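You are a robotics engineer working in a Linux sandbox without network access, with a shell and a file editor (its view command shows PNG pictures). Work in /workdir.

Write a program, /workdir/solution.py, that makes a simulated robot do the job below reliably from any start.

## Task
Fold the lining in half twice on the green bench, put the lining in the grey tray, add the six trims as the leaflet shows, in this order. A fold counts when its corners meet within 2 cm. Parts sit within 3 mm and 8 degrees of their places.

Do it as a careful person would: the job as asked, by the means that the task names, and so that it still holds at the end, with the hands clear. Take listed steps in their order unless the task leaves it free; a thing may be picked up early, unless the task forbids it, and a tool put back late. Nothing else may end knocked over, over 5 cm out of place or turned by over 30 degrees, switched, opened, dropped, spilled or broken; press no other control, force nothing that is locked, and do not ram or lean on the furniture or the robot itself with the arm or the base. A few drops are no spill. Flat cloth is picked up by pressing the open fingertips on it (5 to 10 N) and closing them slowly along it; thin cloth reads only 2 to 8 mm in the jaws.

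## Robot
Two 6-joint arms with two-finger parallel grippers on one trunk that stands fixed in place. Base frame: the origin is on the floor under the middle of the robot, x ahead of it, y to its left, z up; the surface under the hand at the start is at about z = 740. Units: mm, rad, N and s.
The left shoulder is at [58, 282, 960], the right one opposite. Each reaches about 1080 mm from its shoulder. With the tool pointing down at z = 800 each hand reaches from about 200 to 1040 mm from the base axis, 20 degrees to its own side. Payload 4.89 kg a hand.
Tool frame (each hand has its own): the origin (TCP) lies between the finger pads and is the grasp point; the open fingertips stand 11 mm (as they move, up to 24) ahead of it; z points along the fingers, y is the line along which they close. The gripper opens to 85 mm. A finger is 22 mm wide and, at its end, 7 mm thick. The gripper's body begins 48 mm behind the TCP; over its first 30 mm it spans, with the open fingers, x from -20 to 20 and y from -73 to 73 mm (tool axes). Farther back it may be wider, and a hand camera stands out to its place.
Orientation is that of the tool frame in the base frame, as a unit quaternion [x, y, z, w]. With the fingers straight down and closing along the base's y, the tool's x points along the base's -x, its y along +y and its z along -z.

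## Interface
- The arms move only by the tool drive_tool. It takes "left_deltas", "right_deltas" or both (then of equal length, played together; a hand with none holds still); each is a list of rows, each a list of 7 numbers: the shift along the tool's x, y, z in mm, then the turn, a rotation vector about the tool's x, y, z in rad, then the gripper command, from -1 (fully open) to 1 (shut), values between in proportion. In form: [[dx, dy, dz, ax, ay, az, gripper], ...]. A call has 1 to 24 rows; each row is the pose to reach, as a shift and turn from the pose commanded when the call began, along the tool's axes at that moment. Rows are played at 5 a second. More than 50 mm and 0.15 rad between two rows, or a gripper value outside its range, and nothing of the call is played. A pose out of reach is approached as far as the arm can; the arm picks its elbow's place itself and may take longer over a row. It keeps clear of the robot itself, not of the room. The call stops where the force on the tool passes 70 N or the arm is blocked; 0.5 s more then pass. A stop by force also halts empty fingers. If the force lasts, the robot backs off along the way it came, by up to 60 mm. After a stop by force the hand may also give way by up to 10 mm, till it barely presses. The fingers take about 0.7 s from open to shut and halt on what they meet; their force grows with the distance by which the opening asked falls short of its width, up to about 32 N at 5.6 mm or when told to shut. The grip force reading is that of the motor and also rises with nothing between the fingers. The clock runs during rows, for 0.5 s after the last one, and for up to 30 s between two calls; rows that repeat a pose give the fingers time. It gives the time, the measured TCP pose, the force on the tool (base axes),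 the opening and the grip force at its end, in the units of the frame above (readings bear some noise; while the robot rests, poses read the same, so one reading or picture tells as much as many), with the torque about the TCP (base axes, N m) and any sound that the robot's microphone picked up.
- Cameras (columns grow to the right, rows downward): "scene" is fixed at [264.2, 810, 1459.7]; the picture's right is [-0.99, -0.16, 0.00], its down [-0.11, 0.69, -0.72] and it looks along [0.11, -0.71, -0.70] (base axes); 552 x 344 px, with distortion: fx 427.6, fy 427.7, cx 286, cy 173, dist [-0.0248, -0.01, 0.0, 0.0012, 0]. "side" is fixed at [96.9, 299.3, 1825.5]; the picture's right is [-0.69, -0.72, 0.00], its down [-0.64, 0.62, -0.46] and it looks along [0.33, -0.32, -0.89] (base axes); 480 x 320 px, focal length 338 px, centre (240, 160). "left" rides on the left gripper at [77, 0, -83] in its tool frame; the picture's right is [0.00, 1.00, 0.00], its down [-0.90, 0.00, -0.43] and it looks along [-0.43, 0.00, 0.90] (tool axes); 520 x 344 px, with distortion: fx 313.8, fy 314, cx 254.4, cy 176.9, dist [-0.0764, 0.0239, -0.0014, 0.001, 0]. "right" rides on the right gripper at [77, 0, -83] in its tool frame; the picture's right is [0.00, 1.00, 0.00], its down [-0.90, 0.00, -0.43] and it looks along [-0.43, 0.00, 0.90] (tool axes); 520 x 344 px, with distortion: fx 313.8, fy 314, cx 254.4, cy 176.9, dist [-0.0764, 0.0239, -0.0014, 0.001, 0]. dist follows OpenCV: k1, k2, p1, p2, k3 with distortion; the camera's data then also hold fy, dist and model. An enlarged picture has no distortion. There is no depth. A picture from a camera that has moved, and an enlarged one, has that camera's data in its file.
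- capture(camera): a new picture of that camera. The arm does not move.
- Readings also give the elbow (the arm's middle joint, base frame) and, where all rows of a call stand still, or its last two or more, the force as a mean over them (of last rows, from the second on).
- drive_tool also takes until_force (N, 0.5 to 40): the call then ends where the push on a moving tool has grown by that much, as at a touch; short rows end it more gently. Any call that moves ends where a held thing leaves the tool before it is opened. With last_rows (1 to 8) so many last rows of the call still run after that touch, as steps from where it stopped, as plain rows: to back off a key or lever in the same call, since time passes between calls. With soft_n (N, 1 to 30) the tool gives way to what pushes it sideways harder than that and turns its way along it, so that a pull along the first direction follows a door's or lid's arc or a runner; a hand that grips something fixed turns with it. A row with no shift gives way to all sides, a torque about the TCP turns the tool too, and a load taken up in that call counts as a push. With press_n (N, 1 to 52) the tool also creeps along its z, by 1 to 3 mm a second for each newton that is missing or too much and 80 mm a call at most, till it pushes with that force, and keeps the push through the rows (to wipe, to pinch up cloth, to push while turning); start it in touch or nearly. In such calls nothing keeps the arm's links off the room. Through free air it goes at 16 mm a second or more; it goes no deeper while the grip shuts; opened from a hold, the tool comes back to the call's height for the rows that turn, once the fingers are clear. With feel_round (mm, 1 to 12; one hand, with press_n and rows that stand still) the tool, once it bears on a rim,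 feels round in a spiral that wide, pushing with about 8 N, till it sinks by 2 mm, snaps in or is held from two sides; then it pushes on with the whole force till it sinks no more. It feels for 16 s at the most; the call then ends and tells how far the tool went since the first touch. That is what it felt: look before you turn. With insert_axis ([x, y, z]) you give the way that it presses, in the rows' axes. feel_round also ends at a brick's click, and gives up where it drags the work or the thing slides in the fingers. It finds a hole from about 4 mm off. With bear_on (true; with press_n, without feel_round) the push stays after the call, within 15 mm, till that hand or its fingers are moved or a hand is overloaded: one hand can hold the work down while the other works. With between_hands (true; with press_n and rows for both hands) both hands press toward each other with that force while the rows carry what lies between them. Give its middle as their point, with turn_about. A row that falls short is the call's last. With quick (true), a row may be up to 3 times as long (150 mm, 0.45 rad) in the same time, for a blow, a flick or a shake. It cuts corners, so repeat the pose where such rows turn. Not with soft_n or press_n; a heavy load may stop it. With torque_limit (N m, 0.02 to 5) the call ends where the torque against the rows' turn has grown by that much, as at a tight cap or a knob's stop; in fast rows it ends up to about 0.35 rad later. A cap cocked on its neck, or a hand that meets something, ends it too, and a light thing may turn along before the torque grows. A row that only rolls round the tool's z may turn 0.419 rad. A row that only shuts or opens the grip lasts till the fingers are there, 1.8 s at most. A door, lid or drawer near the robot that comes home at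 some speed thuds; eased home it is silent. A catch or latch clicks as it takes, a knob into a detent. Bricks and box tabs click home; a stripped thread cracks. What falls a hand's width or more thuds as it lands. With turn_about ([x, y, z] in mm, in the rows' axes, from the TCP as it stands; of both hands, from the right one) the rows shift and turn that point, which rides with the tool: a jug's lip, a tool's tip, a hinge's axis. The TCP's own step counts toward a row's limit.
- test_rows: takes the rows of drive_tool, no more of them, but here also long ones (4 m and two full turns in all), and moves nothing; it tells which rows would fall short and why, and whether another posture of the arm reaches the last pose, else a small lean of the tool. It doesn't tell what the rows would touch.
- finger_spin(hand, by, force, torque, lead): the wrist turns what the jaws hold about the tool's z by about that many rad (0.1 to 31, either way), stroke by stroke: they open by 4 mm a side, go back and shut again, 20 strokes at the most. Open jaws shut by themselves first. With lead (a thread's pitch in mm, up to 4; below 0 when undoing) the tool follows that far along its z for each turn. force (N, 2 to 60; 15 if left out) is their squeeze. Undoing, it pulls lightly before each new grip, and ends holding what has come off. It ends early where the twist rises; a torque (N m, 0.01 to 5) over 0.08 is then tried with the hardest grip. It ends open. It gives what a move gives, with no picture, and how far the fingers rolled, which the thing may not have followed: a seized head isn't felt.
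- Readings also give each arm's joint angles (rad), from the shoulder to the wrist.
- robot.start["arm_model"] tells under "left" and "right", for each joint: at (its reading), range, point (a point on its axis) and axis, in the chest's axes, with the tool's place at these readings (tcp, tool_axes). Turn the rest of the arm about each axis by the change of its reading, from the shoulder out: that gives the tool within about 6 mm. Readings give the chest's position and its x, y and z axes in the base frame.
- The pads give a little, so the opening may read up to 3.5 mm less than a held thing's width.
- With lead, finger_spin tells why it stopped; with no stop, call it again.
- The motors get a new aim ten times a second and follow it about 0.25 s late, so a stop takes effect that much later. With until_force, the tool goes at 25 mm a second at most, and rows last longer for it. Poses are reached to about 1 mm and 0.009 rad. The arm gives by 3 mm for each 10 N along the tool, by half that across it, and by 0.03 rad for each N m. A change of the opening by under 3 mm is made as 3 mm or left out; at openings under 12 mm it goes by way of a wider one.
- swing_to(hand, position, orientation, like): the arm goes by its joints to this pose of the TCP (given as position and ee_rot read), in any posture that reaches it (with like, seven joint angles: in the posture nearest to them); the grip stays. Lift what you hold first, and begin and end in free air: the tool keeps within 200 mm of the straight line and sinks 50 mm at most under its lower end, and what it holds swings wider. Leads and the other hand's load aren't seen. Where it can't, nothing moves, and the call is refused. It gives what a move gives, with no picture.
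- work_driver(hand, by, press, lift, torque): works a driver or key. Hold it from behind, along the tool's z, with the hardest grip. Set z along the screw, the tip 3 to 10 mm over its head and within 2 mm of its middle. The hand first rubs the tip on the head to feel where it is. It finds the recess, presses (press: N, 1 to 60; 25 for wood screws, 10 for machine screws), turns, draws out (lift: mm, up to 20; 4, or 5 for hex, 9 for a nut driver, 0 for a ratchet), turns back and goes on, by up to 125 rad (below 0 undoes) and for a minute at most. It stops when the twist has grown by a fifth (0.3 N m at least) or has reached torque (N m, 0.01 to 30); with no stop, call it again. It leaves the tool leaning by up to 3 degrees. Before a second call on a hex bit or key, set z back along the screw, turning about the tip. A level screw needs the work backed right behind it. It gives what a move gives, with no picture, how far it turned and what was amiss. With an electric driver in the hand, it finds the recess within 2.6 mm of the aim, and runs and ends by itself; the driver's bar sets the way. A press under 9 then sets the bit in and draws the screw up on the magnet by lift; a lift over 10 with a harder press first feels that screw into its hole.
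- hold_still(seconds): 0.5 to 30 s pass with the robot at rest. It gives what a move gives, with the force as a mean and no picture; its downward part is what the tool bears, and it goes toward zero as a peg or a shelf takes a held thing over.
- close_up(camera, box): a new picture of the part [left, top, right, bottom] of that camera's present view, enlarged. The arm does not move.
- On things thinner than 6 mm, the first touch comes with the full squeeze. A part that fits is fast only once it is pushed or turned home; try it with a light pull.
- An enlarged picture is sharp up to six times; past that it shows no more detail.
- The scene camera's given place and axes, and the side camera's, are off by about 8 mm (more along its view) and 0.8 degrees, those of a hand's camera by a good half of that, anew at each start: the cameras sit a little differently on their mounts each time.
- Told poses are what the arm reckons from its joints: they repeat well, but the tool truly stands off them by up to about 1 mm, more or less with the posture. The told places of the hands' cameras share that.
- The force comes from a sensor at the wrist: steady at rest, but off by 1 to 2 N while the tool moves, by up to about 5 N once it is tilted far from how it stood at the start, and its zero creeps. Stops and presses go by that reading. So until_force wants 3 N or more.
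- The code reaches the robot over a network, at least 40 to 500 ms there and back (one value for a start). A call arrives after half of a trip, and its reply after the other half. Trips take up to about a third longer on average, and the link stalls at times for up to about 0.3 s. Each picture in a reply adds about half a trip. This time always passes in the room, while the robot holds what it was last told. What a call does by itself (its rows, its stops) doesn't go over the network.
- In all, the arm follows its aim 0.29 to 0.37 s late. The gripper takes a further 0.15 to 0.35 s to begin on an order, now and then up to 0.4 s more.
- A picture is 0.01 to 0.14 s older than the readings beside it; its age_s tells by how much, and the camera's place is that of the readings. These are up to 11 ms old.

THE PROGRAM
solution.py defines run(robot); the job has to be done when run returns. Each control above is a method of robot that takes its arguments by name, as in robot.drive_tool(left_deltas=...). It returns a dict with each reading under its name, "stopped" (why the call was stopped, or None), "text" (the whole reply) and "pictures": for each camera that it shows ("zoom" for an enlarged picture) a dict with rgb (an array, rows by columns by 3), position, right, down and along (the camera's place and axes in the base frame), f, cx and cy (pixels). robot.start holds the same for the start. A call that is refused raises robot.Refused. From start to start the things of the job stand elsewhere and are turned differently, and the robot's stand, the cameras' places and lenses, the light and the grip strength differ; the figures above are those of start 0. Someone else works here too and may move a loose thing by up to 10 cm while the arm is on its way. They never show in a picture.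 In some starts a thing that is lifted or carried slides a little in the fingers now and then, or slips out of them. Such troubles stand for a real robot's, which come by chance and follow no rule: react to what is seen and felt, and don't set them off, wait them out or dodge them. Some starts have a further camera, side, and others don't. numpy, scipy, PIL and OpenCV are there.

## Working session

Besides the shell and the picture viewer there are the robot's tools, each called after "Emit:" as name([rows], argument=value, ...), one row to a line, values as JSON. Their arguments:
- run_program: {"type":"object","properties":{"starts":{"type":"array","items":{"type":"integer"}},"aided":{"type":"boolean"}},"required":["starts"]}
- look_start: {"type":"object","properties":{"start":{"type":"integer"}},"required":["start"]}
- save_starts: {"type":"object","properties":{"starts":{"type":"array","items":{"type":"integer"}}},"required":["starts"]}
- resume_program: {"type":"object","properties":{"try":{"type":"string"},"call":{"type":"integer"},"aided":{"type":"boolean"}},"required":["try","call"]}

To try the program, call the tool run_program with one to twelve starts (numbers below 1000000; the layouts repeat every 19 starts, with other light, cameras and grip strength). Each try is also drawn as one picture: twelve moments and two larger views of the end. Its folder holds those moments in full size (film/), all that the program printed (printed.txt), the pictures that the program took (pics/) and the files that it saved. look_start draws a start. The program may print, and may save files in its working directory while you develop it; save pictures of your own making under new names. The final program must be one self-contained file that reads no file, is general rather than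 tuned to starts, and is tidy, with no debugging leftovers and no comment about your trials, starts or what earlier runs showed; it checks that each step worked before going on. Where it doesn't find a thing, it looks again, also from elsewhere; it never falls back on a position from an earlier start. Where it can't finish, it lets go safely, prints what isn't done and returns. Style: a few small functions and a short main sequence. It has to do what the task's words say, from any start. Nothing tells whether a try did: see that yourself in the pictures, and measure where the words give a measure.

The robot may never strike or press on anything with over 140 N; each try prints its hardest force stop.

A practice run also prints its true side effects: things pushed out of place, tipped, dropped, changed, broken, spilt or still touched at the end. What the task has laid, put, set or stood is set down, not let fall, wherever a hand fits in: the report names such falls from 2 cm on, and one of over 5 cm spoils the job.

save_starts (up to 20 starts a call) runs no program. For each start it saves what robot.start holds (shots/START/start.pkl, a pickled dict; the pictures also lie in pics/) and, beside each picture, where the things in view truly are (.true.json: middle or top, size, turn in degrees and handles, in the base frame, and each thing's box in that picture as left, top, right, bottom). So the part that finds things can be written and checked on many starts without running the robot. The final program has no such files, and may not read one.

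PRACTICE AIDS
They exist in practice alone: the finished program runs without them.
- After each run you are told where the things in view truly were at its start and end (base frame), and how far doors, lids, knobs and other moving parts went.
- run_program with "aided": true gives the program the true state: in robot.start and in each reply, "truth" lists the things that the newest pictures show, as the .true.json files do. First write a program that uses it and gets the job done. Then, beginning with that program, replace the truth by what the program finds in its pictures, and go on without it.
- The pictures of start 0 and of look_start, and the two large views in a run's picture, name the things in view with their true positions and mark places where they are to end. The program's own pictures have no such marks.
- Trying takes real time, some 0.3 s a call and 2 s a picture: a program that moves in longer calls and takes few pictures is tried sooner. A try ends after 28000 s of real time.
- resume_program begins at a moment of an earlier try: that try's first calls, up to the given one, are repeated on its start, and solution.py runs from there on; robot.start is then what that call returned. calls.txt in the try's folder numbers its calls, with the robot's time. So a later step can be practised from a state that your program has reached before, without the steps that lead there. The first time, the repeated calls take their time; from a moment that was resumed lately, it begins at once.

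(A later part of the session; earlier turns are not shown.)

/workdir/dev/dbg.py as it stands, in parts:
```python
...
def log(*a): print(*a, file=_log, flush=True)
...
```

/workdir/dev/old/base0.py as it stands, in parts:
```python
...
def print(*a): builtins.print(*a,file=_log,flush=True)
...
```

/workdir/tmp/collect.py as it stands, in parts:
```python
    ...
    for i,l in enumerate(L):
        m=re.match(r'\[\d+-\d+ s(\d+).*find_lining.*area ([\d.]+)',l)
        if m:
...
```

```bash
cd /workdir; python3 tmp/cl.py 076; cat dev/e55.py; cat dev/mk
```

```text
506  oootoototX!ototX!otototo! t 380 FAILED the lining could not be spread flat l[ 450.   380.3 1079
507  ooootottFrST t 393 h -34 T L (4,-6) R (3,1) up (3,5,-2) ins (30,22) true (27,19) (30,23) | (169,161) r18 (2,2) (-10,-1) (-6,-1) = 11 g 2.3 | (161,166) r-12 (-1,5) (-15,3) (7,27) = 32 
508  ooototttttFrST t 388 h 51 T L (2,-4) R (8,-6) up (-1,4,-1) ins (30,22) true (29,20) (30,23) | (160,162) r6 (6,-3) (2,-1) (5,1) = 6 g 5.3 | (170,169) r-4 (5,-1) (-1,-1) (16,32) = 37 
509  ooootttFrST t 385 h -40 T L (5,-6) R (4,-4) up (0,7,-2) ins (30,22) true (26,17) (30,23) | (166,162) r16 (2,-2) (-7,-1) (-2,-2) = 8 g 2.0 | (169,173) r-8 (1,0) (-12,-2) (16,42) = 51 
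510  ooootttFrST t 362 h 44 T L (8,-5) R (2,-9) up (0,6,0) ins (30,22) true (29,18) (30,24) | (160,162) r8 (1,-6) (-5,-2) (0,-1) = 7 g 2.0 | (170,175) r-8 (1,-3) (-8,-3) (13,36) = 44 
511  ootootootootttFrST t 447 h -32 T L (5,-8) R (2,-2) up (8,4,-22) ins (31,16) true (6,12) (27,12) | (171,166) r8 (1,1) (-27,-12) (-9,-5) = 30 g 3.7 | (167,161) r-3 (1,3) (-28,-10) (-11,-7) = 31 
512  ooootttFrST t 343 h 48 T L (7,-5) R (5,-8) up (0,4,0) ins (30,23) true (30,22) (30,26) | (160,163) r9 (4,-7) (0,-1) (2,0) = 7 g 1.9 | (170,174) r-9 (3,-4) (-4,-3) (12,32) = 38 
513  ooooottttFr!! t 317 h 47 T L (4,0) R (8,-4) up (1,-4,-20) FAILED the lining is not in the fingers l[460.8 -27.7 803.3] F[
516  oootttttotFrST t 399 h 50 T L (7,-3) R (5,-2) up (0,3,-1) ins (30,22) true (29,19) (32,22) | (161,160) r11 (4,0) (-2,-1) (2,3) = 6 g 2.0 | (172,174) r-3 (3,-1) (-6,-1) (17,35) = 43 
519  oooottttFrST t 368 h -36 T L (6,-7) R (4,-5) up (1,7,-1) ins (30,23) true (27,18) (29,25) | (163,163) r12 (4,-2) (-4,0) (1,2) = 8 g 1.9 | (161,169) r-10 (2,1) (-16,4) (6,31) = 34 
520  oootttttttF t 347 h -39 F L (6,-22) R (-35,-19) 
522  oootttFrST t 340 h -45 T L (7,-9) R (-4,-5) up (-3,5,-2) ins (30,22) true (28,22) (31,28) | (164,162) r17 (-3,-4) (-7,-2) (-3,-5) = 7 g 2.4 | (170,163) r3 (-4,-1) (-7,-1) (14,23) = 32 
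def run(robot):
    V.update(variant([dict(depth=35., tip=-3, force=7, off=0, way=[(150, 50), (130, 49), (115, 48), (100, 47), (88, 46), (76, 45), (55, 44), (30, 40), (0, 16)], high=50, step=12)], 'e55'))
    rig = Rig(robot); import glob
    t = min(glob.glob('/workdir/runs/065_*/keep.pkl'), key=lambda f: 0 if START in f else 1); bench = restore(rig, t.split('/')[3])
    packet = find_lining(rig, np.array([400., -140.])); layers('packet', packet.ahead); park(rig, 'right')
    tray = [t for t in truth('grey tray') if 'centre' in t][0]; home = np.array(tray['centre'][:2]) + [-60, 0]; back = Y[:2]
    spine = packet.edge(packet.middle + V['off'] * packet.ahead, packet.across)
    depth, opening = V['depth'], V['depth'] + 10.
    axes = tool(heading(packet.ahead)); tipped = turn(at(packet.ahead, 0), V['tip']) @ axes
    xy = spine + packet.across * (opening / 2 - depth)
    rig.opening['left'] = opening
    rig.move({'left': [by_tips(at(xy, BENCH + h), tipped) for h in (200, 30)]})
    rig.go('left', *by_tips(at(xy, BENCH + 3), tipped), step=8)
    openings = [opening] * 6 + [*np.linspace(opening, 0, int(opening / 4) + 2)[1:], 0, 0, 0]
    rig.press({'left': [[0, -(opening - now) / 2, 0, 0, 0, 0, now] for now in openings]}, V['force']); rig.grip(['left'], 0, 0); layers('shut')
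    held = rig.tips('left')[:2]
    end, square = home + back * (packet.size[1] / 2 - depth + 8) + [V['off'], 0], tool(heading(back) - 90)
    rig.move({'left': [by_tips(at(held + packet.across * far, BENCH + height), axes) for far, height in ((5, 25), (25, V['high']))]}, step=12); layers('up')
    way = [by_tips(at(end - back * short, BENCH + height), square) for short, height in V['way']]
    rig.move({'left': way[:1]}, step=12); rig.look_at('right', at(home + [40, -125], BENCH + 15), 380, yaw=115, slant=58)
    for k, pose in enumerate(way):
        rig.move({'left': [pose]}, step=V['step']); rig.look('right', [165, 105, 345, 225]); layers(f'way{k}', X[:2])
    rig.grip(['left'], 8, 14, 20, 26, 26, 26)
    rig.shift(['left'], 80 * Z, step=15); layers('off')
    rig.look_at('left', at(home, BENCH), 300)
START = '503'
#!/bin/bash
cd /workdir; f=""; for n in "$@"; do f="$f dev/$n.py"; rm -f tmp/count_$n; done; cat dev/p[0-9]_*.py dev/dbg.py $f > solution.py; python3 -m py_compile solution.py; date
python3 /workdir/dev/check.py
```

```bash
cd /workdir; grep -n "corner\|held\|raise_end\|take_corners\|strip\|first_fold" runs/076_start511/log.txt | cut -c1-330; echo; grep -n "corner\|held\|raise_end\|take_corners\|strip\|first_fold" runs/076_start513/log.txt | cut -c1-330; ls runs/076_start511/*.png | tail -12; cat tmp/all.py
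```

```text
65:[179-190 s37 t324 r423] first_fold   {'left': '[ 520.5 -241.5]', 'right': '[ 357.8 -506.7]'}  -> [369.8 -35.1] 
67:RESULT strip True[161.8 318.8] [[511, -330, 741], [509, -328, 741], [508, -16, 741], [513, -24, 742]] sides [306, 2, 312, 9] open 0.52 top 757.0 {}
69:  NOTE corner [456.9 -24.8 743.2] 0 0 [421.3 -81.9 877.9] TRUE [[510, -326, 742], [509, -325, 741], [458, -23, 745], [455, -37, 764]]
70:[195-206 s40 t363 r506] raise_end  [369.8 -35.1]  -> [456.9 -24.8 743.2] 
71:  NOTE held [array([ -6.1,  -0.7, -12.3]), array([-26.8,  -3.5, -12.5])] l[450.5 -32.7 773. ] F[-1.1 -3.2  4.6] g2.1/22.9 r[ 416.2 -105.9  890.5] F[-1.3  0.2 -0.4] g2.3/22.7
72:[206-210 s41 t378 r537] take_corners  [456.9 -24.8 743.2]  -> [30.6 16.5] 

45:[136-147 s31 t275 r351] first_fold   {'left': '[ 442.9 -301.4]', 'right': '[ 671.2 -515.6]'}  -> [369.9 -35. ] 
47:RESULT strip True[161.7 320.8] [[506, -20, 741], [510, -20, 741], [514, -335, 741], [506, -331, 741]] sides [311, 4, 315, 8] open 0.52 top 761.0 {}
49:  NOTE corner [472.7 -15.2 778.9] 2 0 [420.4 -83.  877.9] TRUE [[458, -28, 747], [448, -33, 764], [515, -328, 741], [507, -327, 741]]
50:[152-163 s34 t317 r419] raise_end  [369.9 -35. ]  -> [472.7 -15.2 778.9] 
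51:take_corners FAILED the lining is not in the fingers
runs/076_start511/s036_r.png
runs/076_start511/s037_l.png
runs/076_start511/s038_r.png
runs/076_start511/s039_l.png
runs/076_start511/s040_l.png
runs/076_start511/s041_l.png
runs/076_start511/s042_l.png
runs/076_start511/s043_l.png
runs/076_start511/s044_l.png
runs/076_start511/s045_r.png
runs/076_start511/s046_r.png
runs/076_start511/s047_l.png
import cv2,glob,numpy as np,sys
# all.py 'glob' ncols [idx,...] : the pictures of one run
d=sorted(glob.glob('/workdir/runs/'+sys.argv[1]))[-1]; n=int(sys.argv[2]); f=sorted(glob.glob(d+'/s[0-9]*.png'))
if len(sys.argv)>3: f=[f[int(i)] for i in sys.argv[3].split(',') if int(i)<len(f)]
W=min(1400//n,520);H=W*344//520; ims=[]
for x in f:
    im=cv2.resize(cv2.imread(x),(W,H),interpolation=cv2.INTER_AREA); cv2.putText(im,x.split('/')[-1][:-4],(3,12),0,.4,(0,255,255)); ims.append(im)
while len(ims)%n: ims.append(np.zeros((H,W,3),np.uint8))
cv2.imwrite('/workdir/tmp/a.png',np.vstack([np.hstack(ims[i:i+n]) for i in range(0,len(ims),n)]))
```

```bash
cd /workdir; cat > tmp/pick.py <<'E'
import cv2,glob,numpy as np,sys
# pick.py ncols run_start:sNNN,sNNN ... 
n=int(sys.argv[1]); W=min(1500//n,520);H=W*344//520; ims=[]
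for a in sys.argv[2:]:
    r,ids=a.split(':'); d=sorted(glob.glob('/workdir/runs/'+r.replace('_','_start')+'*'))[-1]
    for i in ids.split(','):
        x=glob.glob(d+'/s%03d_*.png'%int(i))[0]
        im=cv2.resize(cv2.imread(x),(W,H),interpolation=cv2.INTER_AREA); cv2.putText(im,r+' '+x.split('/')[-1][:-4],(3,12),0,.4,(0,255,255)); ims.append(im)
while len(ims)%n: ims.append(np.zeros((H,W,3),np.uint8))
cv2.imwrite('/workdir/tmp/a.png',np.vstack([np.hstack(ims[i:i+n]) for i in range(0,len(ims),n)]))
E
grep -h "NOTE corner\|raise_end" runs/076_start510/log.txt | cut -c1-200; python3 tmp/pick.py 3 076_511:38,39,40 076_513:32,33,34 076_510:34,35,36
```

```text
  NOTE corner [495.3 -72.3 769.3] 0 0 [ 421.4 -133.3  878.2] TRUE [[497, -71, 772], [498, -76, 770], [514, -388, 741], [511, -380, 741]]
[145-156 s35 t277 r355] raise_end  [370.2 -86.4]  -> [495.3 -72.3 769.3] 
```

View /workdir/tmp/a.png

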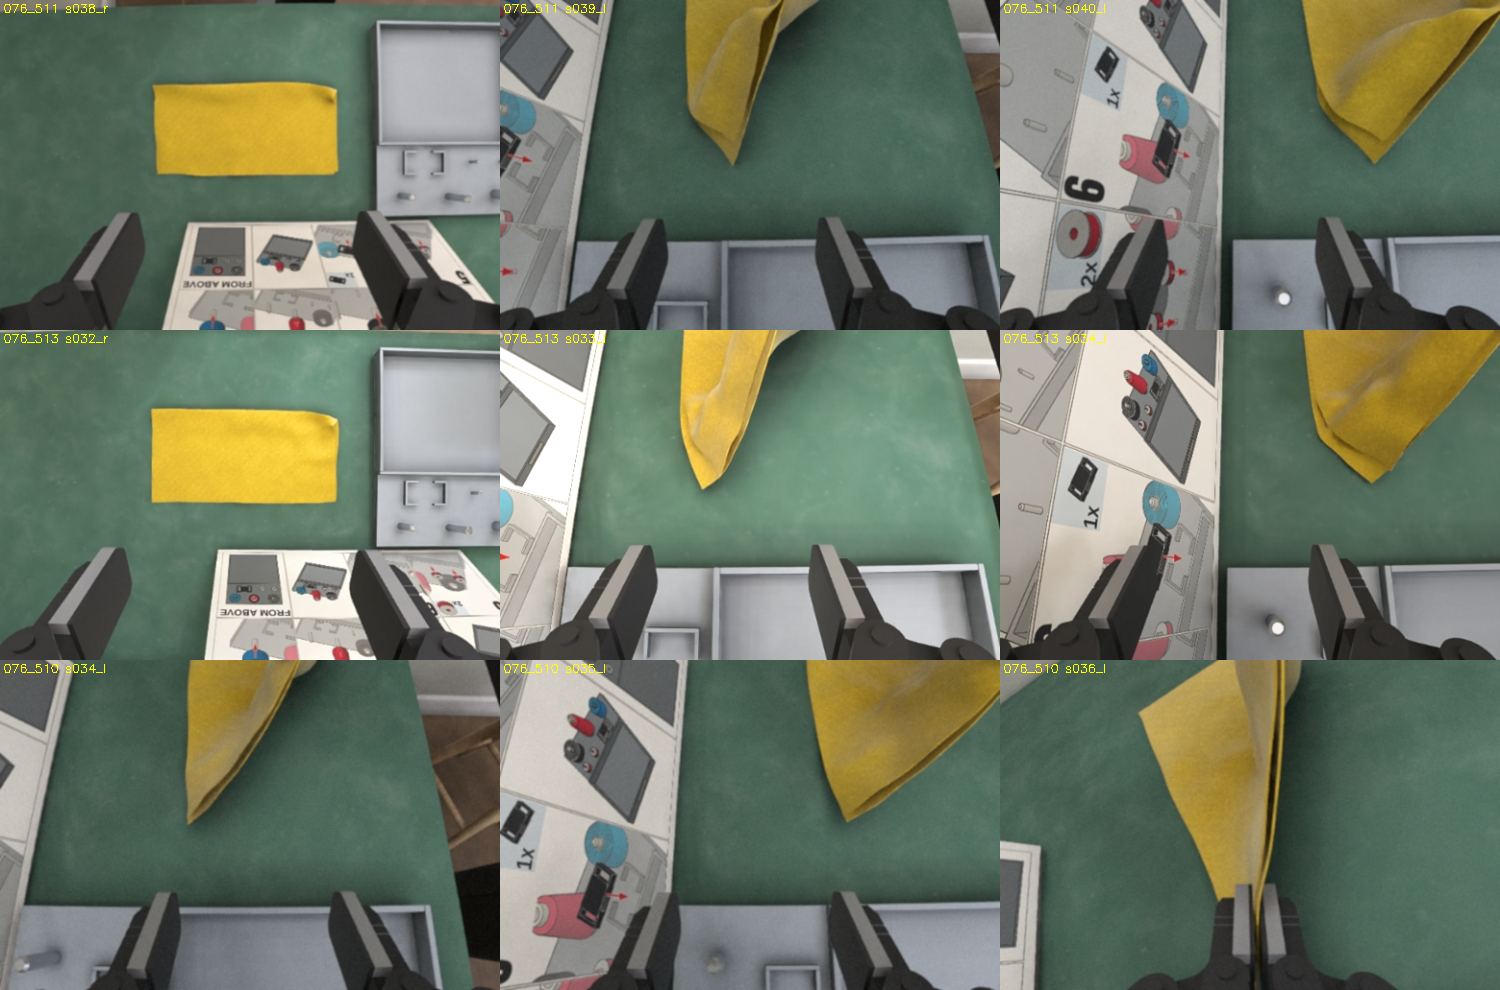

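```bash
cd /workdir; cat > tmp/cr.py <<'E'
import re,glob,numpy as np,sys
np.set_printoptions(precision=0,suppress=True,linewidth=200)
for d in sorted(glob.glob('runs/0*_start*')):
    if int(d[5:8])<int(sys.argv[1]): continue
    try: t=open(d+'/log.txt').read()
    except: continue
    s=re.search(r'RESULT strip (\w+)\[(.*?)\] (\[\[.*?\]\]).*top ([\d.]+)',t)
    for m in re.finditer(r'NOTE corner \[(.*?)\] (\d+) (\d+) \[(.*?)\] TRUE (\[\[.*\]\])',t):
        c=np.array(m[1].split(),float); top=np.array(m[4].split(),float); T=np.array(eval(m[5]),float)
        T=T[np.argsort(np.linalg.norm(T-top,axis=1))[:2]]; T=T[np.argsort(T[:,2])]
        S=np.array(eval(s[3]),float); S=S[np.argsort(-S[:,1])[:2]]
        print(d[5:],'seen',c-top,m[2],m[3],'true',T[0]-top,T[1]-top,'strip',S[0,:2]-top[:2],S[1,:2]-top[:2],s[4])
E
python3 tmp/cr.py 63
```

```text
064_start475 seen [  34.   47. -129.] 0 0 true [  31.   46. -134.] [  32.   46. -131.] strip [91. 66.] [88. 62.] 753.0
064_start476 seen [  29.   43. -130.] 0 0 true [  25.   38. -137.] [  25.   42. -133.] strip [91. 68.] [85. 64.] 753.0
064_start477 seen [  74.   62. -109.] 1 0 true [  75.   58. -115.] [  74.   65. -108.] strip [91. 67.] [87. 59.] 757.0
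064_start478 seen [  62.   62. -113.] 0 0 true [  67.   60. -115.] [  64.   63. -109.] strip [73. 69.] [88. 63.] 759.0
064_start479 seen [  79.   60. -111.] 1 7 true [  77.   61. -111.] [  82.   64. -103.] strip [93. 65.] [90. 61.] 752.0
064_start480 seen [  70.   63. -110.] 1 0 true [  74.   61. -110.] [  72.   63. -107.] strip [83. 66.] [93. 63.] 756.0
064_start481 seen [  75.   65. -103.] 2 11 true [  72.   64. -112.] [  81.   64. -102.] strip [86. 66.] [91. 66.] 754.0
064_start482 seen [  70.   62. -112.] 0 0 true [  74.   59. -114.] [  72.   63. -109.] strip [90. 66.] [85. 62.] 755.0
064_start484 seen [  37.   40. -126.] 1 20 true [  52.   42. -117.] [  34.   49. -108.] strip [86. 60.] [46. 21.] 776.0
064_start484 seen [  42.   43. -114.] 0 22 true [  52.   40. -120.] [  30.   47. -112.] strip [86. 61.] [46. 22.] 776.0
064_start484 seen [  42.   45. -116.] 0 22 true [  52.   42. -120.] [  31.   48. -112.] strip [86. 60.] [46. 21.] 776.0
064_start485 seen [  69.   64. -111.] 0 0 true [  72.   62. -110.] [  69.   66. -109.] strip [83. 68.] [91. 64.] 761.0
065_start494 seen [  67.   56. -117.] 0 0 true [  67.   56. -118.] [  65.   58. -117.] strip [90. 60.] [86. 56.] 753.0
065_start495 seen [  71.   54. -116.] 3 0 true [  74.   57. -114.] [  75.   61. -110.] strip [91. 61.] [88. 58.] 754.0
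065_start496 seen [  65.   67. -110.] 1 0 true [  68.   62. -114.] [  65.   67. -110.] strip [93. 70.] [85. 64.] 753.0
065_start497 seen [  80.   59. -105.] 1 0 true [  78.   58. -113.] [  82.   62. -104.] strip [92. 62.] [89. 58.] 753.0
065_start498 seen [  77.   60. -113.] 1 11 true [  73.   57. -113.] [  81.   65. -102.] strip [92. 67.] [84. 60.] 753.0
065_start499 seen [  75.   61. -110.] 0 0 true [  74.   63. -112.] [  73.   63. -110.] strip [90. 65.] [87. 64.] 751.0
065_start500 seen [  82.   59. -110.] 0 10 true [  78.   60. -113.] [  87.   63. -103.] strip [93. 66.] [87. 62.] 753.0
065_start501 seen [  79.   57. -113.] 1 12 true [  75.   55. -114.] [  84.   61. -102.] strip [91. 64.] [85. 57.] 752.0
065_start502 seen [  70.   62. -103.] 1 14 true [  65.   58. -118.] [  78.   60. -106.] strip [91. 60.] [87. 57.] 758.0
065_start503 seen [  68.   58. -114.] 1 0 true [  70.   61. -115.] [  69.   61. -112.] strip [91. 64.] [87. 62.] 754.0
065_start504 seen [  68.   60. -112.] 0 0 true [  70.   58. -114.] [  69.   62. -110.] strip [83. 65.] [91. 60.] 757.0
065_start505 seen [  71.   65. -104.] 0 15 true [  65.   61. -117.] [  79.   64. -103.] strip [91. 65.] [86. 62.] 752.0
076_start507 seen [  66.   64. -115.] 1 0 true [  64.   66. -115.] [  66.   60. -114.] strip [85. 68.] [89. 62.] 756.0
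076_start508 seen [  80.   59. -108.] 1 0 true [  81.   55. -107.] [  82.   59. -106.] strip [88. 62.] [90. 58.] 754.0
076_start509 seen [  70.   64. -111.] 0 0 true [  71.   60. -111.] [  71.   66. -110.] strip [86. 68.] [91. 62.] 757.0
076_start510 seen [  74.   61. -109.] 0 0 true [  77.   57. -108.] [  76.   62. -106.] strip [83. 65.] [91. 60.] 755.0
076_start511 seen [  36.   57. -135.] 0 0 true [  37.   59. -133.] [  34.   45. -114.] strip [87. 66.] [92. 58.] 757.0
076_start512 seen [  77.   61. -106.] 0 0 true [  80.   59. -104.] [  79.   63. -103.] strip [84. 67.] [91. 62.] 756.0
076_start513 seen [ 52.  68. -99.] 2 0 true [  38.   55. -131.] [  28.   50. -114.] strip [86. 63.] [90. 63.] 761.0
076_start516 seen [  70.   61. -111.] 0 0 true [  72.   59. -112.] [  72.   62. -112.] strip [80. 65.] [88. 62.] 756.0
076_start519 seen [  71.   66. -112.] 0 0 true [  74.   60. -111.] [  72.   67. -110.] strip [86. 69.] [92. 62.] 757.0
076_start522 seen [  72.   61. -112.] 1 0 true [  74.   59. -111.] [  76.   64. -109.] strip [84. 71.] [91. 62.] 756.0
```

```bash
cd /workdir; cat tmp/seq2.py; python3 tmp/seq2.py 076 506:0 7 210; grep -n "slide\|site" runs/076_start506/log.txt | cut -c1-150
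```

```text
import sys,glob,pickle,cv2,numpy as np,re
exec(open('/workdir/dev/p1_core.py').read()); exec(open('/workdir/dev/p2_clothsee.py').read())
# usage: seq2.py run start:first,... ncols size [stride]: plan crops of find_lining results, with the pull that follows
run=sys.argv[1]; n=int(sys.argv[3]); S=int(sys.argv[4]); rows=[]
for s in sys.argv[2].split(','):
    s,first=(s+':0').split(':')[:2]
    d=glob.glob(f'/workdir/runs/{run}_start{s}')[0]; ims=[]; k0=0; c=None
    for l in open(d+'/log.txt').read().replace('\n [',' [').split('\n'):
        m=re.match(r'\[\d+-\d+ s(\d+).*find_lining.*c\[ *([-\d.]+) +([-\d.]+) *\] size',l)
        if m:
            k0+=1; c=None
            if k0<=int(first) or len(ims)>=n: continue
            k=pickle.load(open(glob.glob(f'{d}/s{int(m[1]):03d}_?.pkl')[0],'rb')); v=View(next(iter(k['r']['pictures'].values())),k['fix'])
            c=np.array([float(m[2]),float(m[3])]); im=v.plan(c-240,[480,480],742,480/S)[:S,:S][::-1,::-1,::-1].copy()
            cv2.putText(im,f'{s} s{m[1]} {c[0]:.0f},{c[1]:.0f}',(2,10),0,.35,(255,255,255)); ims.append(im)
        elif '] slide' in l and c is not None:
            p=np.array(re.findall(r'-?\d+\.?\d*',l.split('] slide')[1])[:4],float).reshape(2,2); q=((c+240-p)*S/480).astype(int)[:,::-1]
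            cv2.arrowedLine(ims[-1],tuple(map(int,q[0])),tuple(map(int,q[1])),(0,0,255),1,tipLength=.2)
    rows.append(np.hstack(ims+[np.zeros((S,S,3),np.uint8)]*(n-len(ims))))
cv2.imwrite('/workdir/tmp/a.png',np.vstack(rows))
3:site [ 455.4 -230.3] spot [ 492. -434.] wall -774.0
7:[64-68 s21 t96 r98] slide  [ 434.5 -435.7] [ 424.8 -225.9]  ->  l[ 450.2  380.4 1079.7] F[ 0.2 -0.2  0.2] g85.2/0.1 r[ 423.4 -226.6  838.6] F[ 1.1 -
11:[72-76 s22 t110 r115] slide  [ 531.5 -443.4] [ 636.9 -535.6]  ->  l[ 450.2  380.2 1079.8] F[-0.1 -0.4  0. ] g85.2/0.0 r[ 636.6 -536.2  837.4] F[ 0.
15:[80-84 s23 t125 r131] slide  [ 362.7 -513.9] [ 336.3 -589.4]  ->  l[ 450.1  380.4 1079.7] F[-0.1  0.1 -0.1] g85.2/0.1 r[ 335.9 -589.3  840.1] F[ 0.
19:[88-92 s24 t140 r147] slide  [ 577.8 -571. ] [ 577.7 -641. ]  ->  l[ 450.3  380.1 1079.9] F[-0.5 -0.2  0. ] g85.2/0.1 r[ 577.1 -641.   837.4] F[ 0.
23:[96-100 s25 t153 r164] slide  [ 513.7 -368.3] [ 546.3 -295.3]  ->  l[ 450.3  380.3 1079.8] F[-0.3 -0.1 -0.4] g85.2/0.2 r[ 546.8 -294.9  837.8] F[ 0
27:[104-108 s26 t166 r179] slide  [ 371.4 -582.9] [ 331.3 -627.5]  ->  l[ 450.2  380.1 1079.9] F[-0.5 -0.1 -0.7] g85.2/0.0 r[ 331.4 -627.6  839.5] F[-
31:[112-116 s27 t183 r198] slide  [ 409.1 -609.4] [ 410.3 -699.3]  ->  l[ 450.3  380.  1079.9] F[-0.3 -0.6  0.2] g85.2/0.1 r[ 409.4 -699.4  838.3] F[-
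35:[120-124 s28 t197 r216] slide  [ 499.5 -407.3] [ 529.1 -343.9]  ->  l[ 450.2  380.3 1079.8] F[-0.2 -0.7 -0.6] g85.2/0.0 r[ 529.6 -343.8  838.6] F[-
40:slide FAILED a hand met something
45:[137-141 s30 t229 r264] slide  [ 331.7 -386.2] [ 299.5 -347.9]  ->  l[ 450.2  380.1 1079.8] F[-0.2 -0.6 -0.2] g85.2/0.1 r[ 302.1 -348.4  841.9] F[ 
49:[145-149 s31 t244 r280] slide  [ 610.6 -596.4] [ 613.4 -636.3]  ->  l[ 450.1  380.  1079.9] F[ 0.3 -0.5 -0.3] g85.2/0.2 r[ 613.5 -635.9  837.8] F[ 
53:[153-157 s32 t257 r296] slide  [ 524.4 -359.1] [ 560.7 -299.3]  ->  l[ 450.1  380.2 1079.8] F[-0.6 -0.7 -0.1] g85.2/0.0 r[ 560.7 -299.2  839.5] F[ 
58:slide FAILED a hand met something
63:[170-174 s34 t289 r331] slide  [ 358.7 -316.3] [ 323.1 -281.2]  ->  l[ 450.2  380.3 1079.7] F[-0.4 -0.3 -0.2] g85.2/0.1 r[ 323.4 -281.7  838.8] F[ 
67:[178-182 s35 t304 r348] slide  [ 581.6 -544.3] [ 580.3 -644.3]  ->  l[ 450.1  380.  1079.9] F[-0.3 -0.4 -0.5] g85.2/0.0 r[ 580.5 -644.5  837.5] F[ 
71:[186-190 s36 t318 r364] slide  [ 576.4 -365.7] [ 638.6 -333.6]  ->  l[ 450.   380.1 1079.9] F[-0.4 -0.5 -0.5] g85.2/0.1 r[ 638.6 -333.7  838.8] F[0
75:[194-198 s37 t333 r381] slide  [ 390.3 -525.5] [ 314.  -501.4]  ->  l[ 450.1  380.1 1079.9] F[-0.3  0.1 -0.1] g85.2/0.2 r[ 315.6 -501.3  841. ] F[ 
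79:[202-206 s38 t347 r397] slide  [ 600.4 -362.8] [ 666.5 -339.9]  ->  l[ 450.1  380.1 1079.9] F[ 0.4 -0.1 -0.4] g85.2/0.1 r[ 666.3 -339.6  838.2] F[ 
83:[210-214 s39 t363 r416] slide  [ 481.4 -253. ] [ 325.5 -185.2]  ->  l[ 450.1  380.3 1079.8] F[ 0.2 -0.2 -0.5] g85.2/0.2 r[ 324.3 -186.1  838.5] F[ 
87:[218-222 s40 t376 r431] slide  [ 560.5 -495.8] [ 592.3 -534.4]  ->  l[ 450.2  380.  1079.9] F[ 0.2 -0.3  0. ] g85.2/0.2 r[ 592.5 -534.2  837.8] F[ 
```

View /workdir/tmp/a.png

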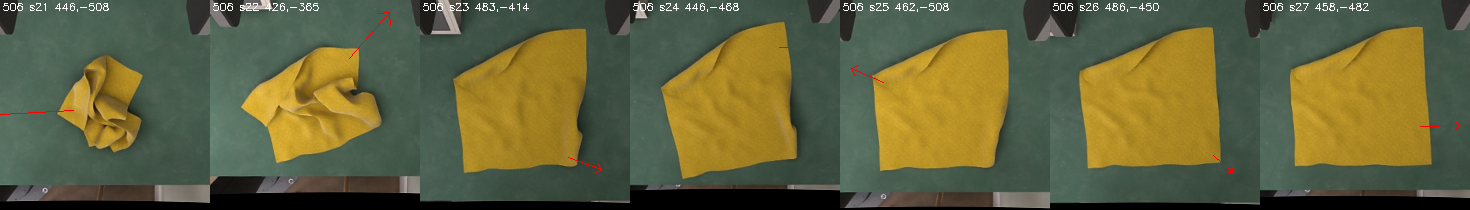

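```bash
cd /workdir; python3 tmp/seq2.py 076 506:6,506:11,506:16 5 290; grep -n "find_lining" runs/076_start506/log.txt | sed -n '7p;12p;21p' | cut -c1-400; sed -n '38,41p;56,59p' runs/076_start506/log.txt | cut -c1-300
```

```text
28:[108-112 s27 t172 r184] find_lining  [ 466.4 -472.4]  -> L area 0.89 c[ 457.8 -482.2] size[316.9 313. ] fill 0.862 rot 4 ['C[ 322.5 -634. ] d0.9', 'C[ 319.  -324.6] d0.9', 'C[ 633.7 -613. ] d0.9', 'C[ 534.9 -315.3] d2.3'] TRUE [[320, -636, 741], [316, -323, 741], [477, -367, 743], [635, -615, 741]] open 0.87 
50:[149-153 s32 t248 r284] find_lining  [ 446.4 -508. ]  -> L area 0.92 c[ 458.7 -505.7] size[316.3 314.7] fill 0.883 rot 3 ['C[ 313.9 -347.8] d0.8', 'C[ 633.1 -643.2] d0.9', 'C[ 322.2 -656.8] d1.0', 'C[ 538.9 -339.7] d2.2'] TRUE [[321, -659, 741], [311, -347, 741], [485, -395, 741], [635, -645, 741]] open 0.89 
88:[222-226 s41 t380 r435] find_lining  [ 444.2 -366.9]  -> L area 0.92 c[ 454.9 -379. ] size[317.1 314.8] fill 0.886 rot -8 ['C[ 599.7 -547. ] d0.9', 'C[ 290.6 -500. ] d1.1', 'C[ 347.6 -195.1] d1.4', 'C[ 569.4 -232.8] d2.0'] TRUE [[289, -502, 741], [346, -193, 741], [505, -272, 741], [601, -549, 741]] open 0.89 
 [ 377.2 -709.5]] 
    !call 131 drive_tool [('press_n', 7)] stopped=stopped in row 11 (right hand): the force on the tool passed its limit at 7 []
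slide FAILED a hand met something
[131-133 s29 t215 r242] put_down   ->  
 [ 384.7 -702.1]] 
    !call 164 drive_tool [('press_n', 7)] stopped=stopped in row 10 (right hand): the force on the tool passed its limit at 7 []
slide FAILED a hand met something
[164-166 s33 t275 r316] put_down   ->  
```

View /workdir/tmp/a.png

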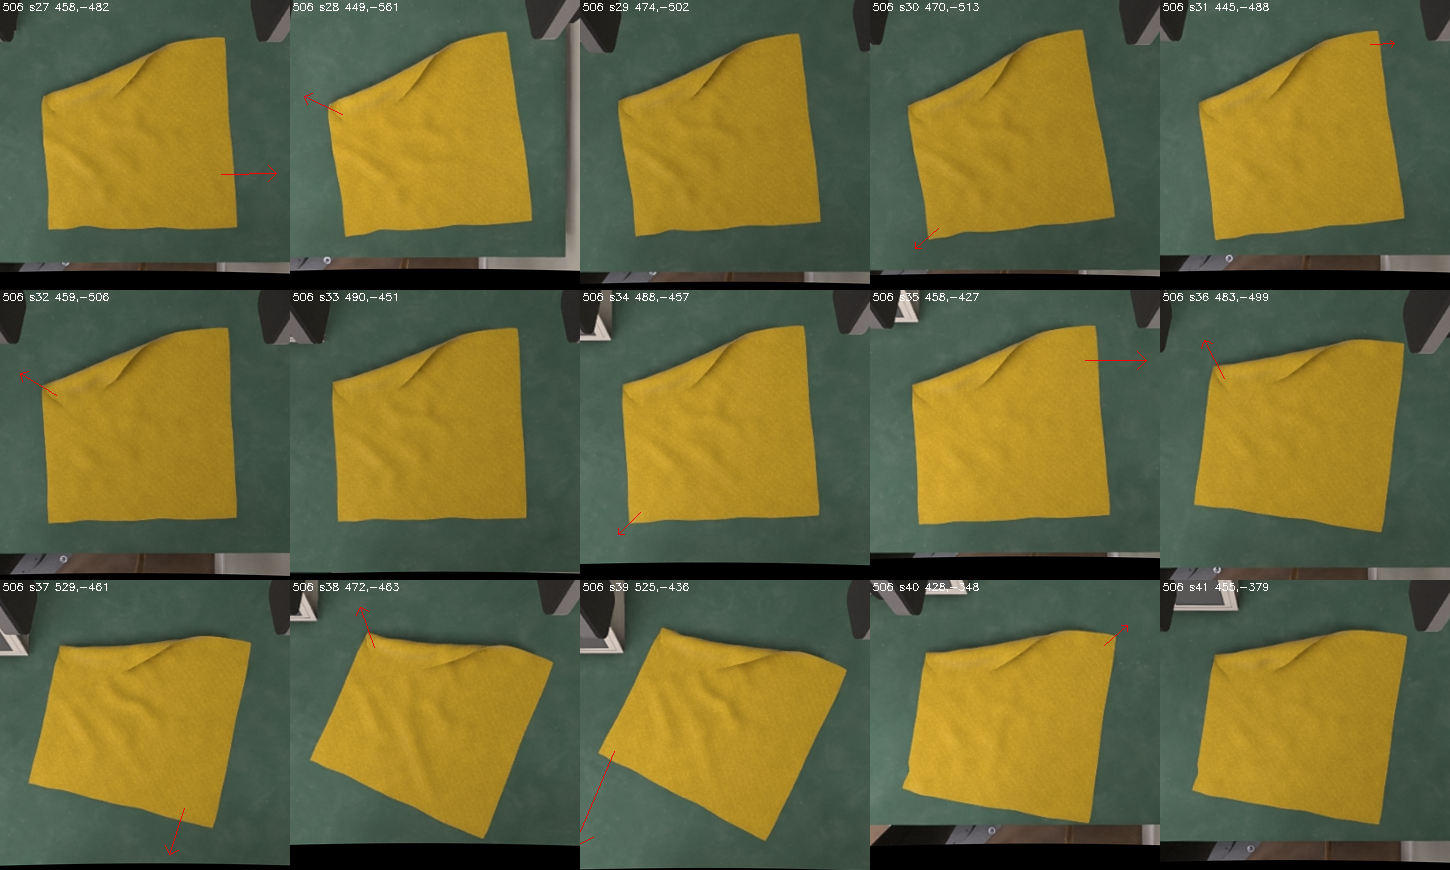

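```bash
cd /workdir; grep -l "open_tuck" dev/*.py dev/old/* runs/*/solution.py 2>/dev/null | head; f=$(grep -l "def open_tuck" dev/*.py dev/old/* runs/*/*.py 2>/dev/null | head -1); echo $f; [ -n "$f" ] && sed -n '/def open_tuck/,/^def [a-z_]*(rig, bench):/p' $f | head -40; grep -l open_tuck runs/*/log.txt; ls runs/076_start506 | head -20; ls dev dev/old
```

```text
dev/e44.py
dev/e52.py
dev/old/p4_v1.py
dev/old/p4_v2.py
runs/057_start381/solution.py
runs/057_start384/solution.py
runs/057_start385/solution.py
runs/057_start386/solution.py
runs/057_start387/solution.py
runs/057_start391/solution.py
dev/old/p4_v1.py
def open_tuck(rig, bench, lining):
    """Lifts the fold of the largest tucked corner, so that the corner falls open; tells whether there was one."""
    square = [lining.middle + (a * lining.ahead * lining.size[0] + b * lining.across * lining.size[1]) / 2
              for a in (1, -1) for b in (1, -1)]
    inward = max((lining.outline[np.argmin(np.linalg.norm(lining.outline - tip, axis=1))] - tip for tip in square),
                 key=np.linalg.norm)
    depth, inward = np.linalg.norm(inward), unit(inward)
    xy = min(square, key=lambda tip: tip @ inward) + inward * (depth + 20)
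    if depth < 25 or lining.area < 0.7 * SIDE ** 2 or not bench.reached(xy, 50):
        return False
    drape(rig, xy, inward, [(xy + inward * 10, 40), (xy + inward * (depth / 2 + 20), depth + 60),
                            (xy + inward * (depth + 45), depth / 2 + 10), (xy + inward * (depth + 35), 14)])
    return True


def unfold(rig, bench):
runs/057_start384/log.txt
runs/057_start386/log.txt
runs/057_start396/log.txt
runs/057_start397/log.txt
runs/061_start458/log.txt
runs/061_start459/log.txt
runs/061_start460/log.txt
runs/061_start465/log.txt
runs/061_start467/log.txt
runs/064_start477/log.txt
runs/064_start478/log.txt
runs/064_start484/log.txt
runs/064_start485/log.txt
runs/064_start486/log.txt
calls.txt
film
film.png
keep.pkl
log.txt
pics
printed.txt
s001_l.pkl
s001_l.png
s002_l.pkl
s002_l.png
s003_l.pkl
s003_l.png
s004_l.pkl
s004_l.png
s005_l.pkl
s005_l.png
s006_l.pkl
s006_l.png
s007_r.pkl
dev:
check.py
dbg.py
e40.py
e41.py
e42.py
e43.py
e44.py
e45.py
e50.py
e51.py
e52.py
e53.py
e54.py
e55.py
e56.py
mk
old
p1_core.py
p2_clothsee.py
p3_survey.py
p4_spread.py
p5_fold.py
p6_trimsee.py
p7_trims.py
sub.py
t_cal.py
t_cal2.py
t_corn.py
t_tray0.py

dev/old:
base0.py
e1.py
e10.py
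e11.py
e12.py
e13.py
e14.py
e15.py
e16.py
e17.py
e18.py
e19.py
e2.py
e20.py
e21.py
e22.py
e23.py
e24.py
e25.py
e26.py
e27.py
e28.py
e29.py
e3.py
e30.py
e31.py
e32.py
e33.py
e4.py
e5.py
e6.py
e7.py
e8.py
e9.py
p1_core.py
p1_v1.py
p2_clothsee.py
p3_spread.py
p3_v2.py
p4_layout.py
p4_v1.py
p4_v2.py
p5_v1.py
p5_v2.py
p7_v1.py
x1.py
x2.py
x3.py
x4.py
x5.py
x6.py
x7.py
```

```bash
cd /workdir; for r in 062 063 064 065; do python3 tmp/cl.py $r 2>/dev/null | cut -c1-110; done
```

```text
475 veer 0, azimuth -100, over 6 ooooooootoottFrST t 448 
476 veer 0, azimuth -75, over 6 oooooooFr!! t 320 FAILED a hand met something l[441.7 -84.  799.9] F[-3.6  3.9
477 veer 0, azimuth -75, over 6 oooootoootFrST t 430 
478 veer 40, azimuth -100, over 6 oooootooott!!tooFrST t 550 
479 veer 0, azimuth -100, over 6 ooooootttX!tFrST t 436 
480 veer 40, azimuth -100, over 6 oooooootFrST t 384 
481 veer 0, azimuth -75, over 6 oooootttFr!! t 342 FAILED a hand met something l[ 478.5 -127.8  804.1] F[1.8 0
482 veer 0, azimuth -100, over 6 oooX!otoottttttFrST t 530 
483 veer 40, azimuth -75, over 6 ooooootoottttF t 375 
484 veer 40, azimuth -75, over 6 oooooootFrS!! t 385 FAILED the lining is not in the fingers l[358.7 286.1 779
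485 veer 40, azimuth -75, over 6 ooooooootFrST t 386 
486 veer 40, azimuth -100, over 6 ooooX!!oo!!!!!!!!!!!!X!!!!!!o t 639 CRASH ~~~~~~^^^^^^^^^^^^
494 sweep ((22, 9, 0),) ooottFrST t 317 
495 sweep ((22, 9, 0),) ootFrST t 310 
496 sweep ((25, 20, 1), (45, 25, 0.5)) ooooFrST t 271 
497 sweep ((25, 20, 1), (45, 25, 0.5)) oootFr t 226 CRASH , line 328, in _iterencode_list
498 sweep ((20, 14, 0), (50, 14, 0)) oooootFrST t 314 
499 sweep ((20, 14, 0), (50, 14, 0)) ootottFrST t 327 
500 sweep ((20, 14, 0), (50, 14, 0)) oooootFr!! t 234 FAILED an arm could not get where it had to l[ 461.1 -23
501 sweep ((22, 9, 0),) oooottFr!! t 263 FAILED an arm could not get where it had to l[ 457.  -233.6  80
502 sweep ((20, 14, 0), (50, 14, 0)) ooootFrST t 301 
503 sweep ((25, 20, 1), (45, 25, 0.5)) ooottotFrST t 348 
504 sweep ((25, 20, 1), (45, 25, 0.5)) oooottFr!! t 286 FAILED the other end of the lining was not seen l[ 459
505 sweep ((22, 9, 0),) ooootFrST t 298 
```

```bash
cd /workdir; for f in $(grep -l open_tuck runs/*/log.txt); do echo -n "$f: "; grep -o "find_lining.*area [0-9.]*\|open_tuck.*-> True\|first_fold\|\] slide" $f | sed 's/find_lining.*area //; s/open_tuck.*/TUCK/; s/\] slide/>/' | tr '\n' ' ' | cut -c1-220; echo; done; sed -n '/^def drape/,/^def open_tuck/p' dev/old/p4_v2.py;  sed -n '/def open_tuck/,/^def unfold/p' dev/old/p4_v2.py
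```

```text
runs/057_start384/log.txt: 0.28 > 0.71 > 0.85 > 0.89 > 0.96 > 0.98 > 0.99 TUCK 0.82 > 0.95 > 1.01 > 1.01 > 1.02 > 1.02 first_fold 0.53 0.29 

runs/057_start386/log.txt: 0.33 > 0.76 > 0.82 > 0.88 > 0.96 > 0.99 > 0.99 > 1.00 1.02 1.02 1.02 1.02 first_fold 0.52 0.52 0.35 > 0.41 > 0.42 > 0.43 > 0.42 > 0.43 > 0.43 > 0.43 > 0.43 > 0.43 > 0.43 > 0.43 > 0.43 > 0.44 > 0.44 > 0.45 > 0.45 > 0.45 >

runs/057_start396/log.txt: 0.37 > 0.54 > 0.85 > 0.86 > 0.96 > 0.98 > 0.99 > 0.99 > 1.00 > 1.00 > 0.95 > 0.99 > 1.00 > 1.01 > 0.95 > 0.99 > 1.00 > 0.99 first_fold 0.54 0.54 0.34 > 0.49 > 0.56 > 0.77 > 0.78 > 0.84 > 0.85 > 0.87 TUCK 0.52 > 0.61 > 0.

runs/057_start397/log.txt: 0.26 > 0.54 > 0.75 > 0.77 > 0.84 > 0.83 > 0.85 TUCK 0.80 > 0.87 > 0.89 > 0.90 0.90 0.90 0.89 0.88 0.88 0.87 0.88 > 0.89 0.89 0.90 0.90 0.36 0.38 > 0.47 > 0.64 0.65 > 0.66 > 0.70 > 0.70 > 0.72 TUCK 0.51 > 0.61 > 0.68 > 0.

runs/061_start458/log.txt: 0.27 0.27 0.27 0.33 0.34 0.34 > 0.67 > 0.85 > 0.87 > 0.89 first_fold 0.54 0.27 

runs/061_start459/log.txt: 0.37 > 0.73 > 0.83 0.86 0.87 0.87 TUCK 0.70 0.72 0.72 TUCK 0.46 > 0.49 > 0.50 > 

runs/061_start460/log.txt: 0.28 0.29 0.37 > 0.78 > 0.87 0.86 0.84 0.85 > 0.95 0.96 0.96 0.96 0.96 first_fold 

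runs/061_start465/log.txt: 0.33 0.34 0.34 > 0.71 > 0.90 0.91 0.92 0.91 TUCK 0.76 0.77 

runs/061_start467/log.txt: 0.34 0.35 0.35 0.36 0.37 0.38 > 0.68 > 0.82 0.83 0.84 0.83 0.83 0.83 0.84 0.84 0.84 TUCK 

runs/064_start477/log.txt: 0.27 > 0.49 > 0.92 > 0.99 > 1.00 > 1.01 > 0.96 > 0.99 > 1.01 > 1.02 > 1.01 first_fold 0.53 0.27 

runs/064_start478/log.txt: 0.37 > 0.73 > 0.83 > 0.91 > 0.91 > 0.89 > 0.95 > 0.99 > 0.99 > 1.00 > 1.00 > 1.01 0.97 > 1.01 > 1.02 > 1.02 first_fold 0.53 0.27 

runs/064_start484/log.txt: 0.33 > 0.67 > 0.96 > 0.98 > 0.98 > 1.01 > 1.01 > 1.02 > 1.02 first_fold 0.51 0.27 

runs/064_start485/log.txt: 0.38 > 0.75 > 0.88 > 0.89 > 0.90 TUCK 0.74 > 0.86 > 0.91 > 0.92 > 0.94 > 0.90 first_fold 0.53 0.27 

runs/064_start486/log.txt: 0.34 > 0.42 > 0.75 > 0.76 > 0.79 0.83 > 0.84 > 0.85 0.86 0.86 0.84 0.84 0.80 0.78 0.79 0.76 0.76 

def drape(rig, xy, way, path):
    """The right hand pinches the cloth up at `xy`, carries it through the (place, height) of `path` and lets go."""
    axes = tool(half_turn(heading(way)))
    pinch(rig, {'right': (xy, off_body('right', at(xy, BENCH), axes)[1])}, 30.)
    rig.move({'right': [off_body('right', at(place, BENCH + height), axes) for place, height in path]}, step=20)
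    put_down(rig)


def open_tuck(rig, bench, lining):
def open_tuck(rig, bench, lining):
    """Lifts the fold of the largest tucked corner, so that the corner falls open; tells whether there was one."""
    square = [lining.middle + (a * lining.ahead * lining.size[0] + b * lining.across * lining.size[1]) / 2
              for a in (1, -1) for b in (1, -1)]
    inward = max((lining.outline[np.argmin(np.linalg.norm(lining.outline - tip, axis=1))] - tip for tip in square),
                 key=np.linalg.norm)
    depth, inward = np.linalg.norm(inward), unit(inward)
    xy = min(square, key=lambda tip: tip @ inward) + inward * (depth + 20)
    if depth < 25 or lining.area < 0.7 * SIDE ** 2 or not bench.reached(xy, 50):
        return False
    drape(rig, xy, inward, [(xy + inward * 10, 40), (xy + inward * (depth / 2 + 20), depth + 60),
                            (xy + inward * (depth + 45), depth / 2 + 10), (xy + inward * (depth + 35), 14)])
    return True


def unfold(rig, bench):
```

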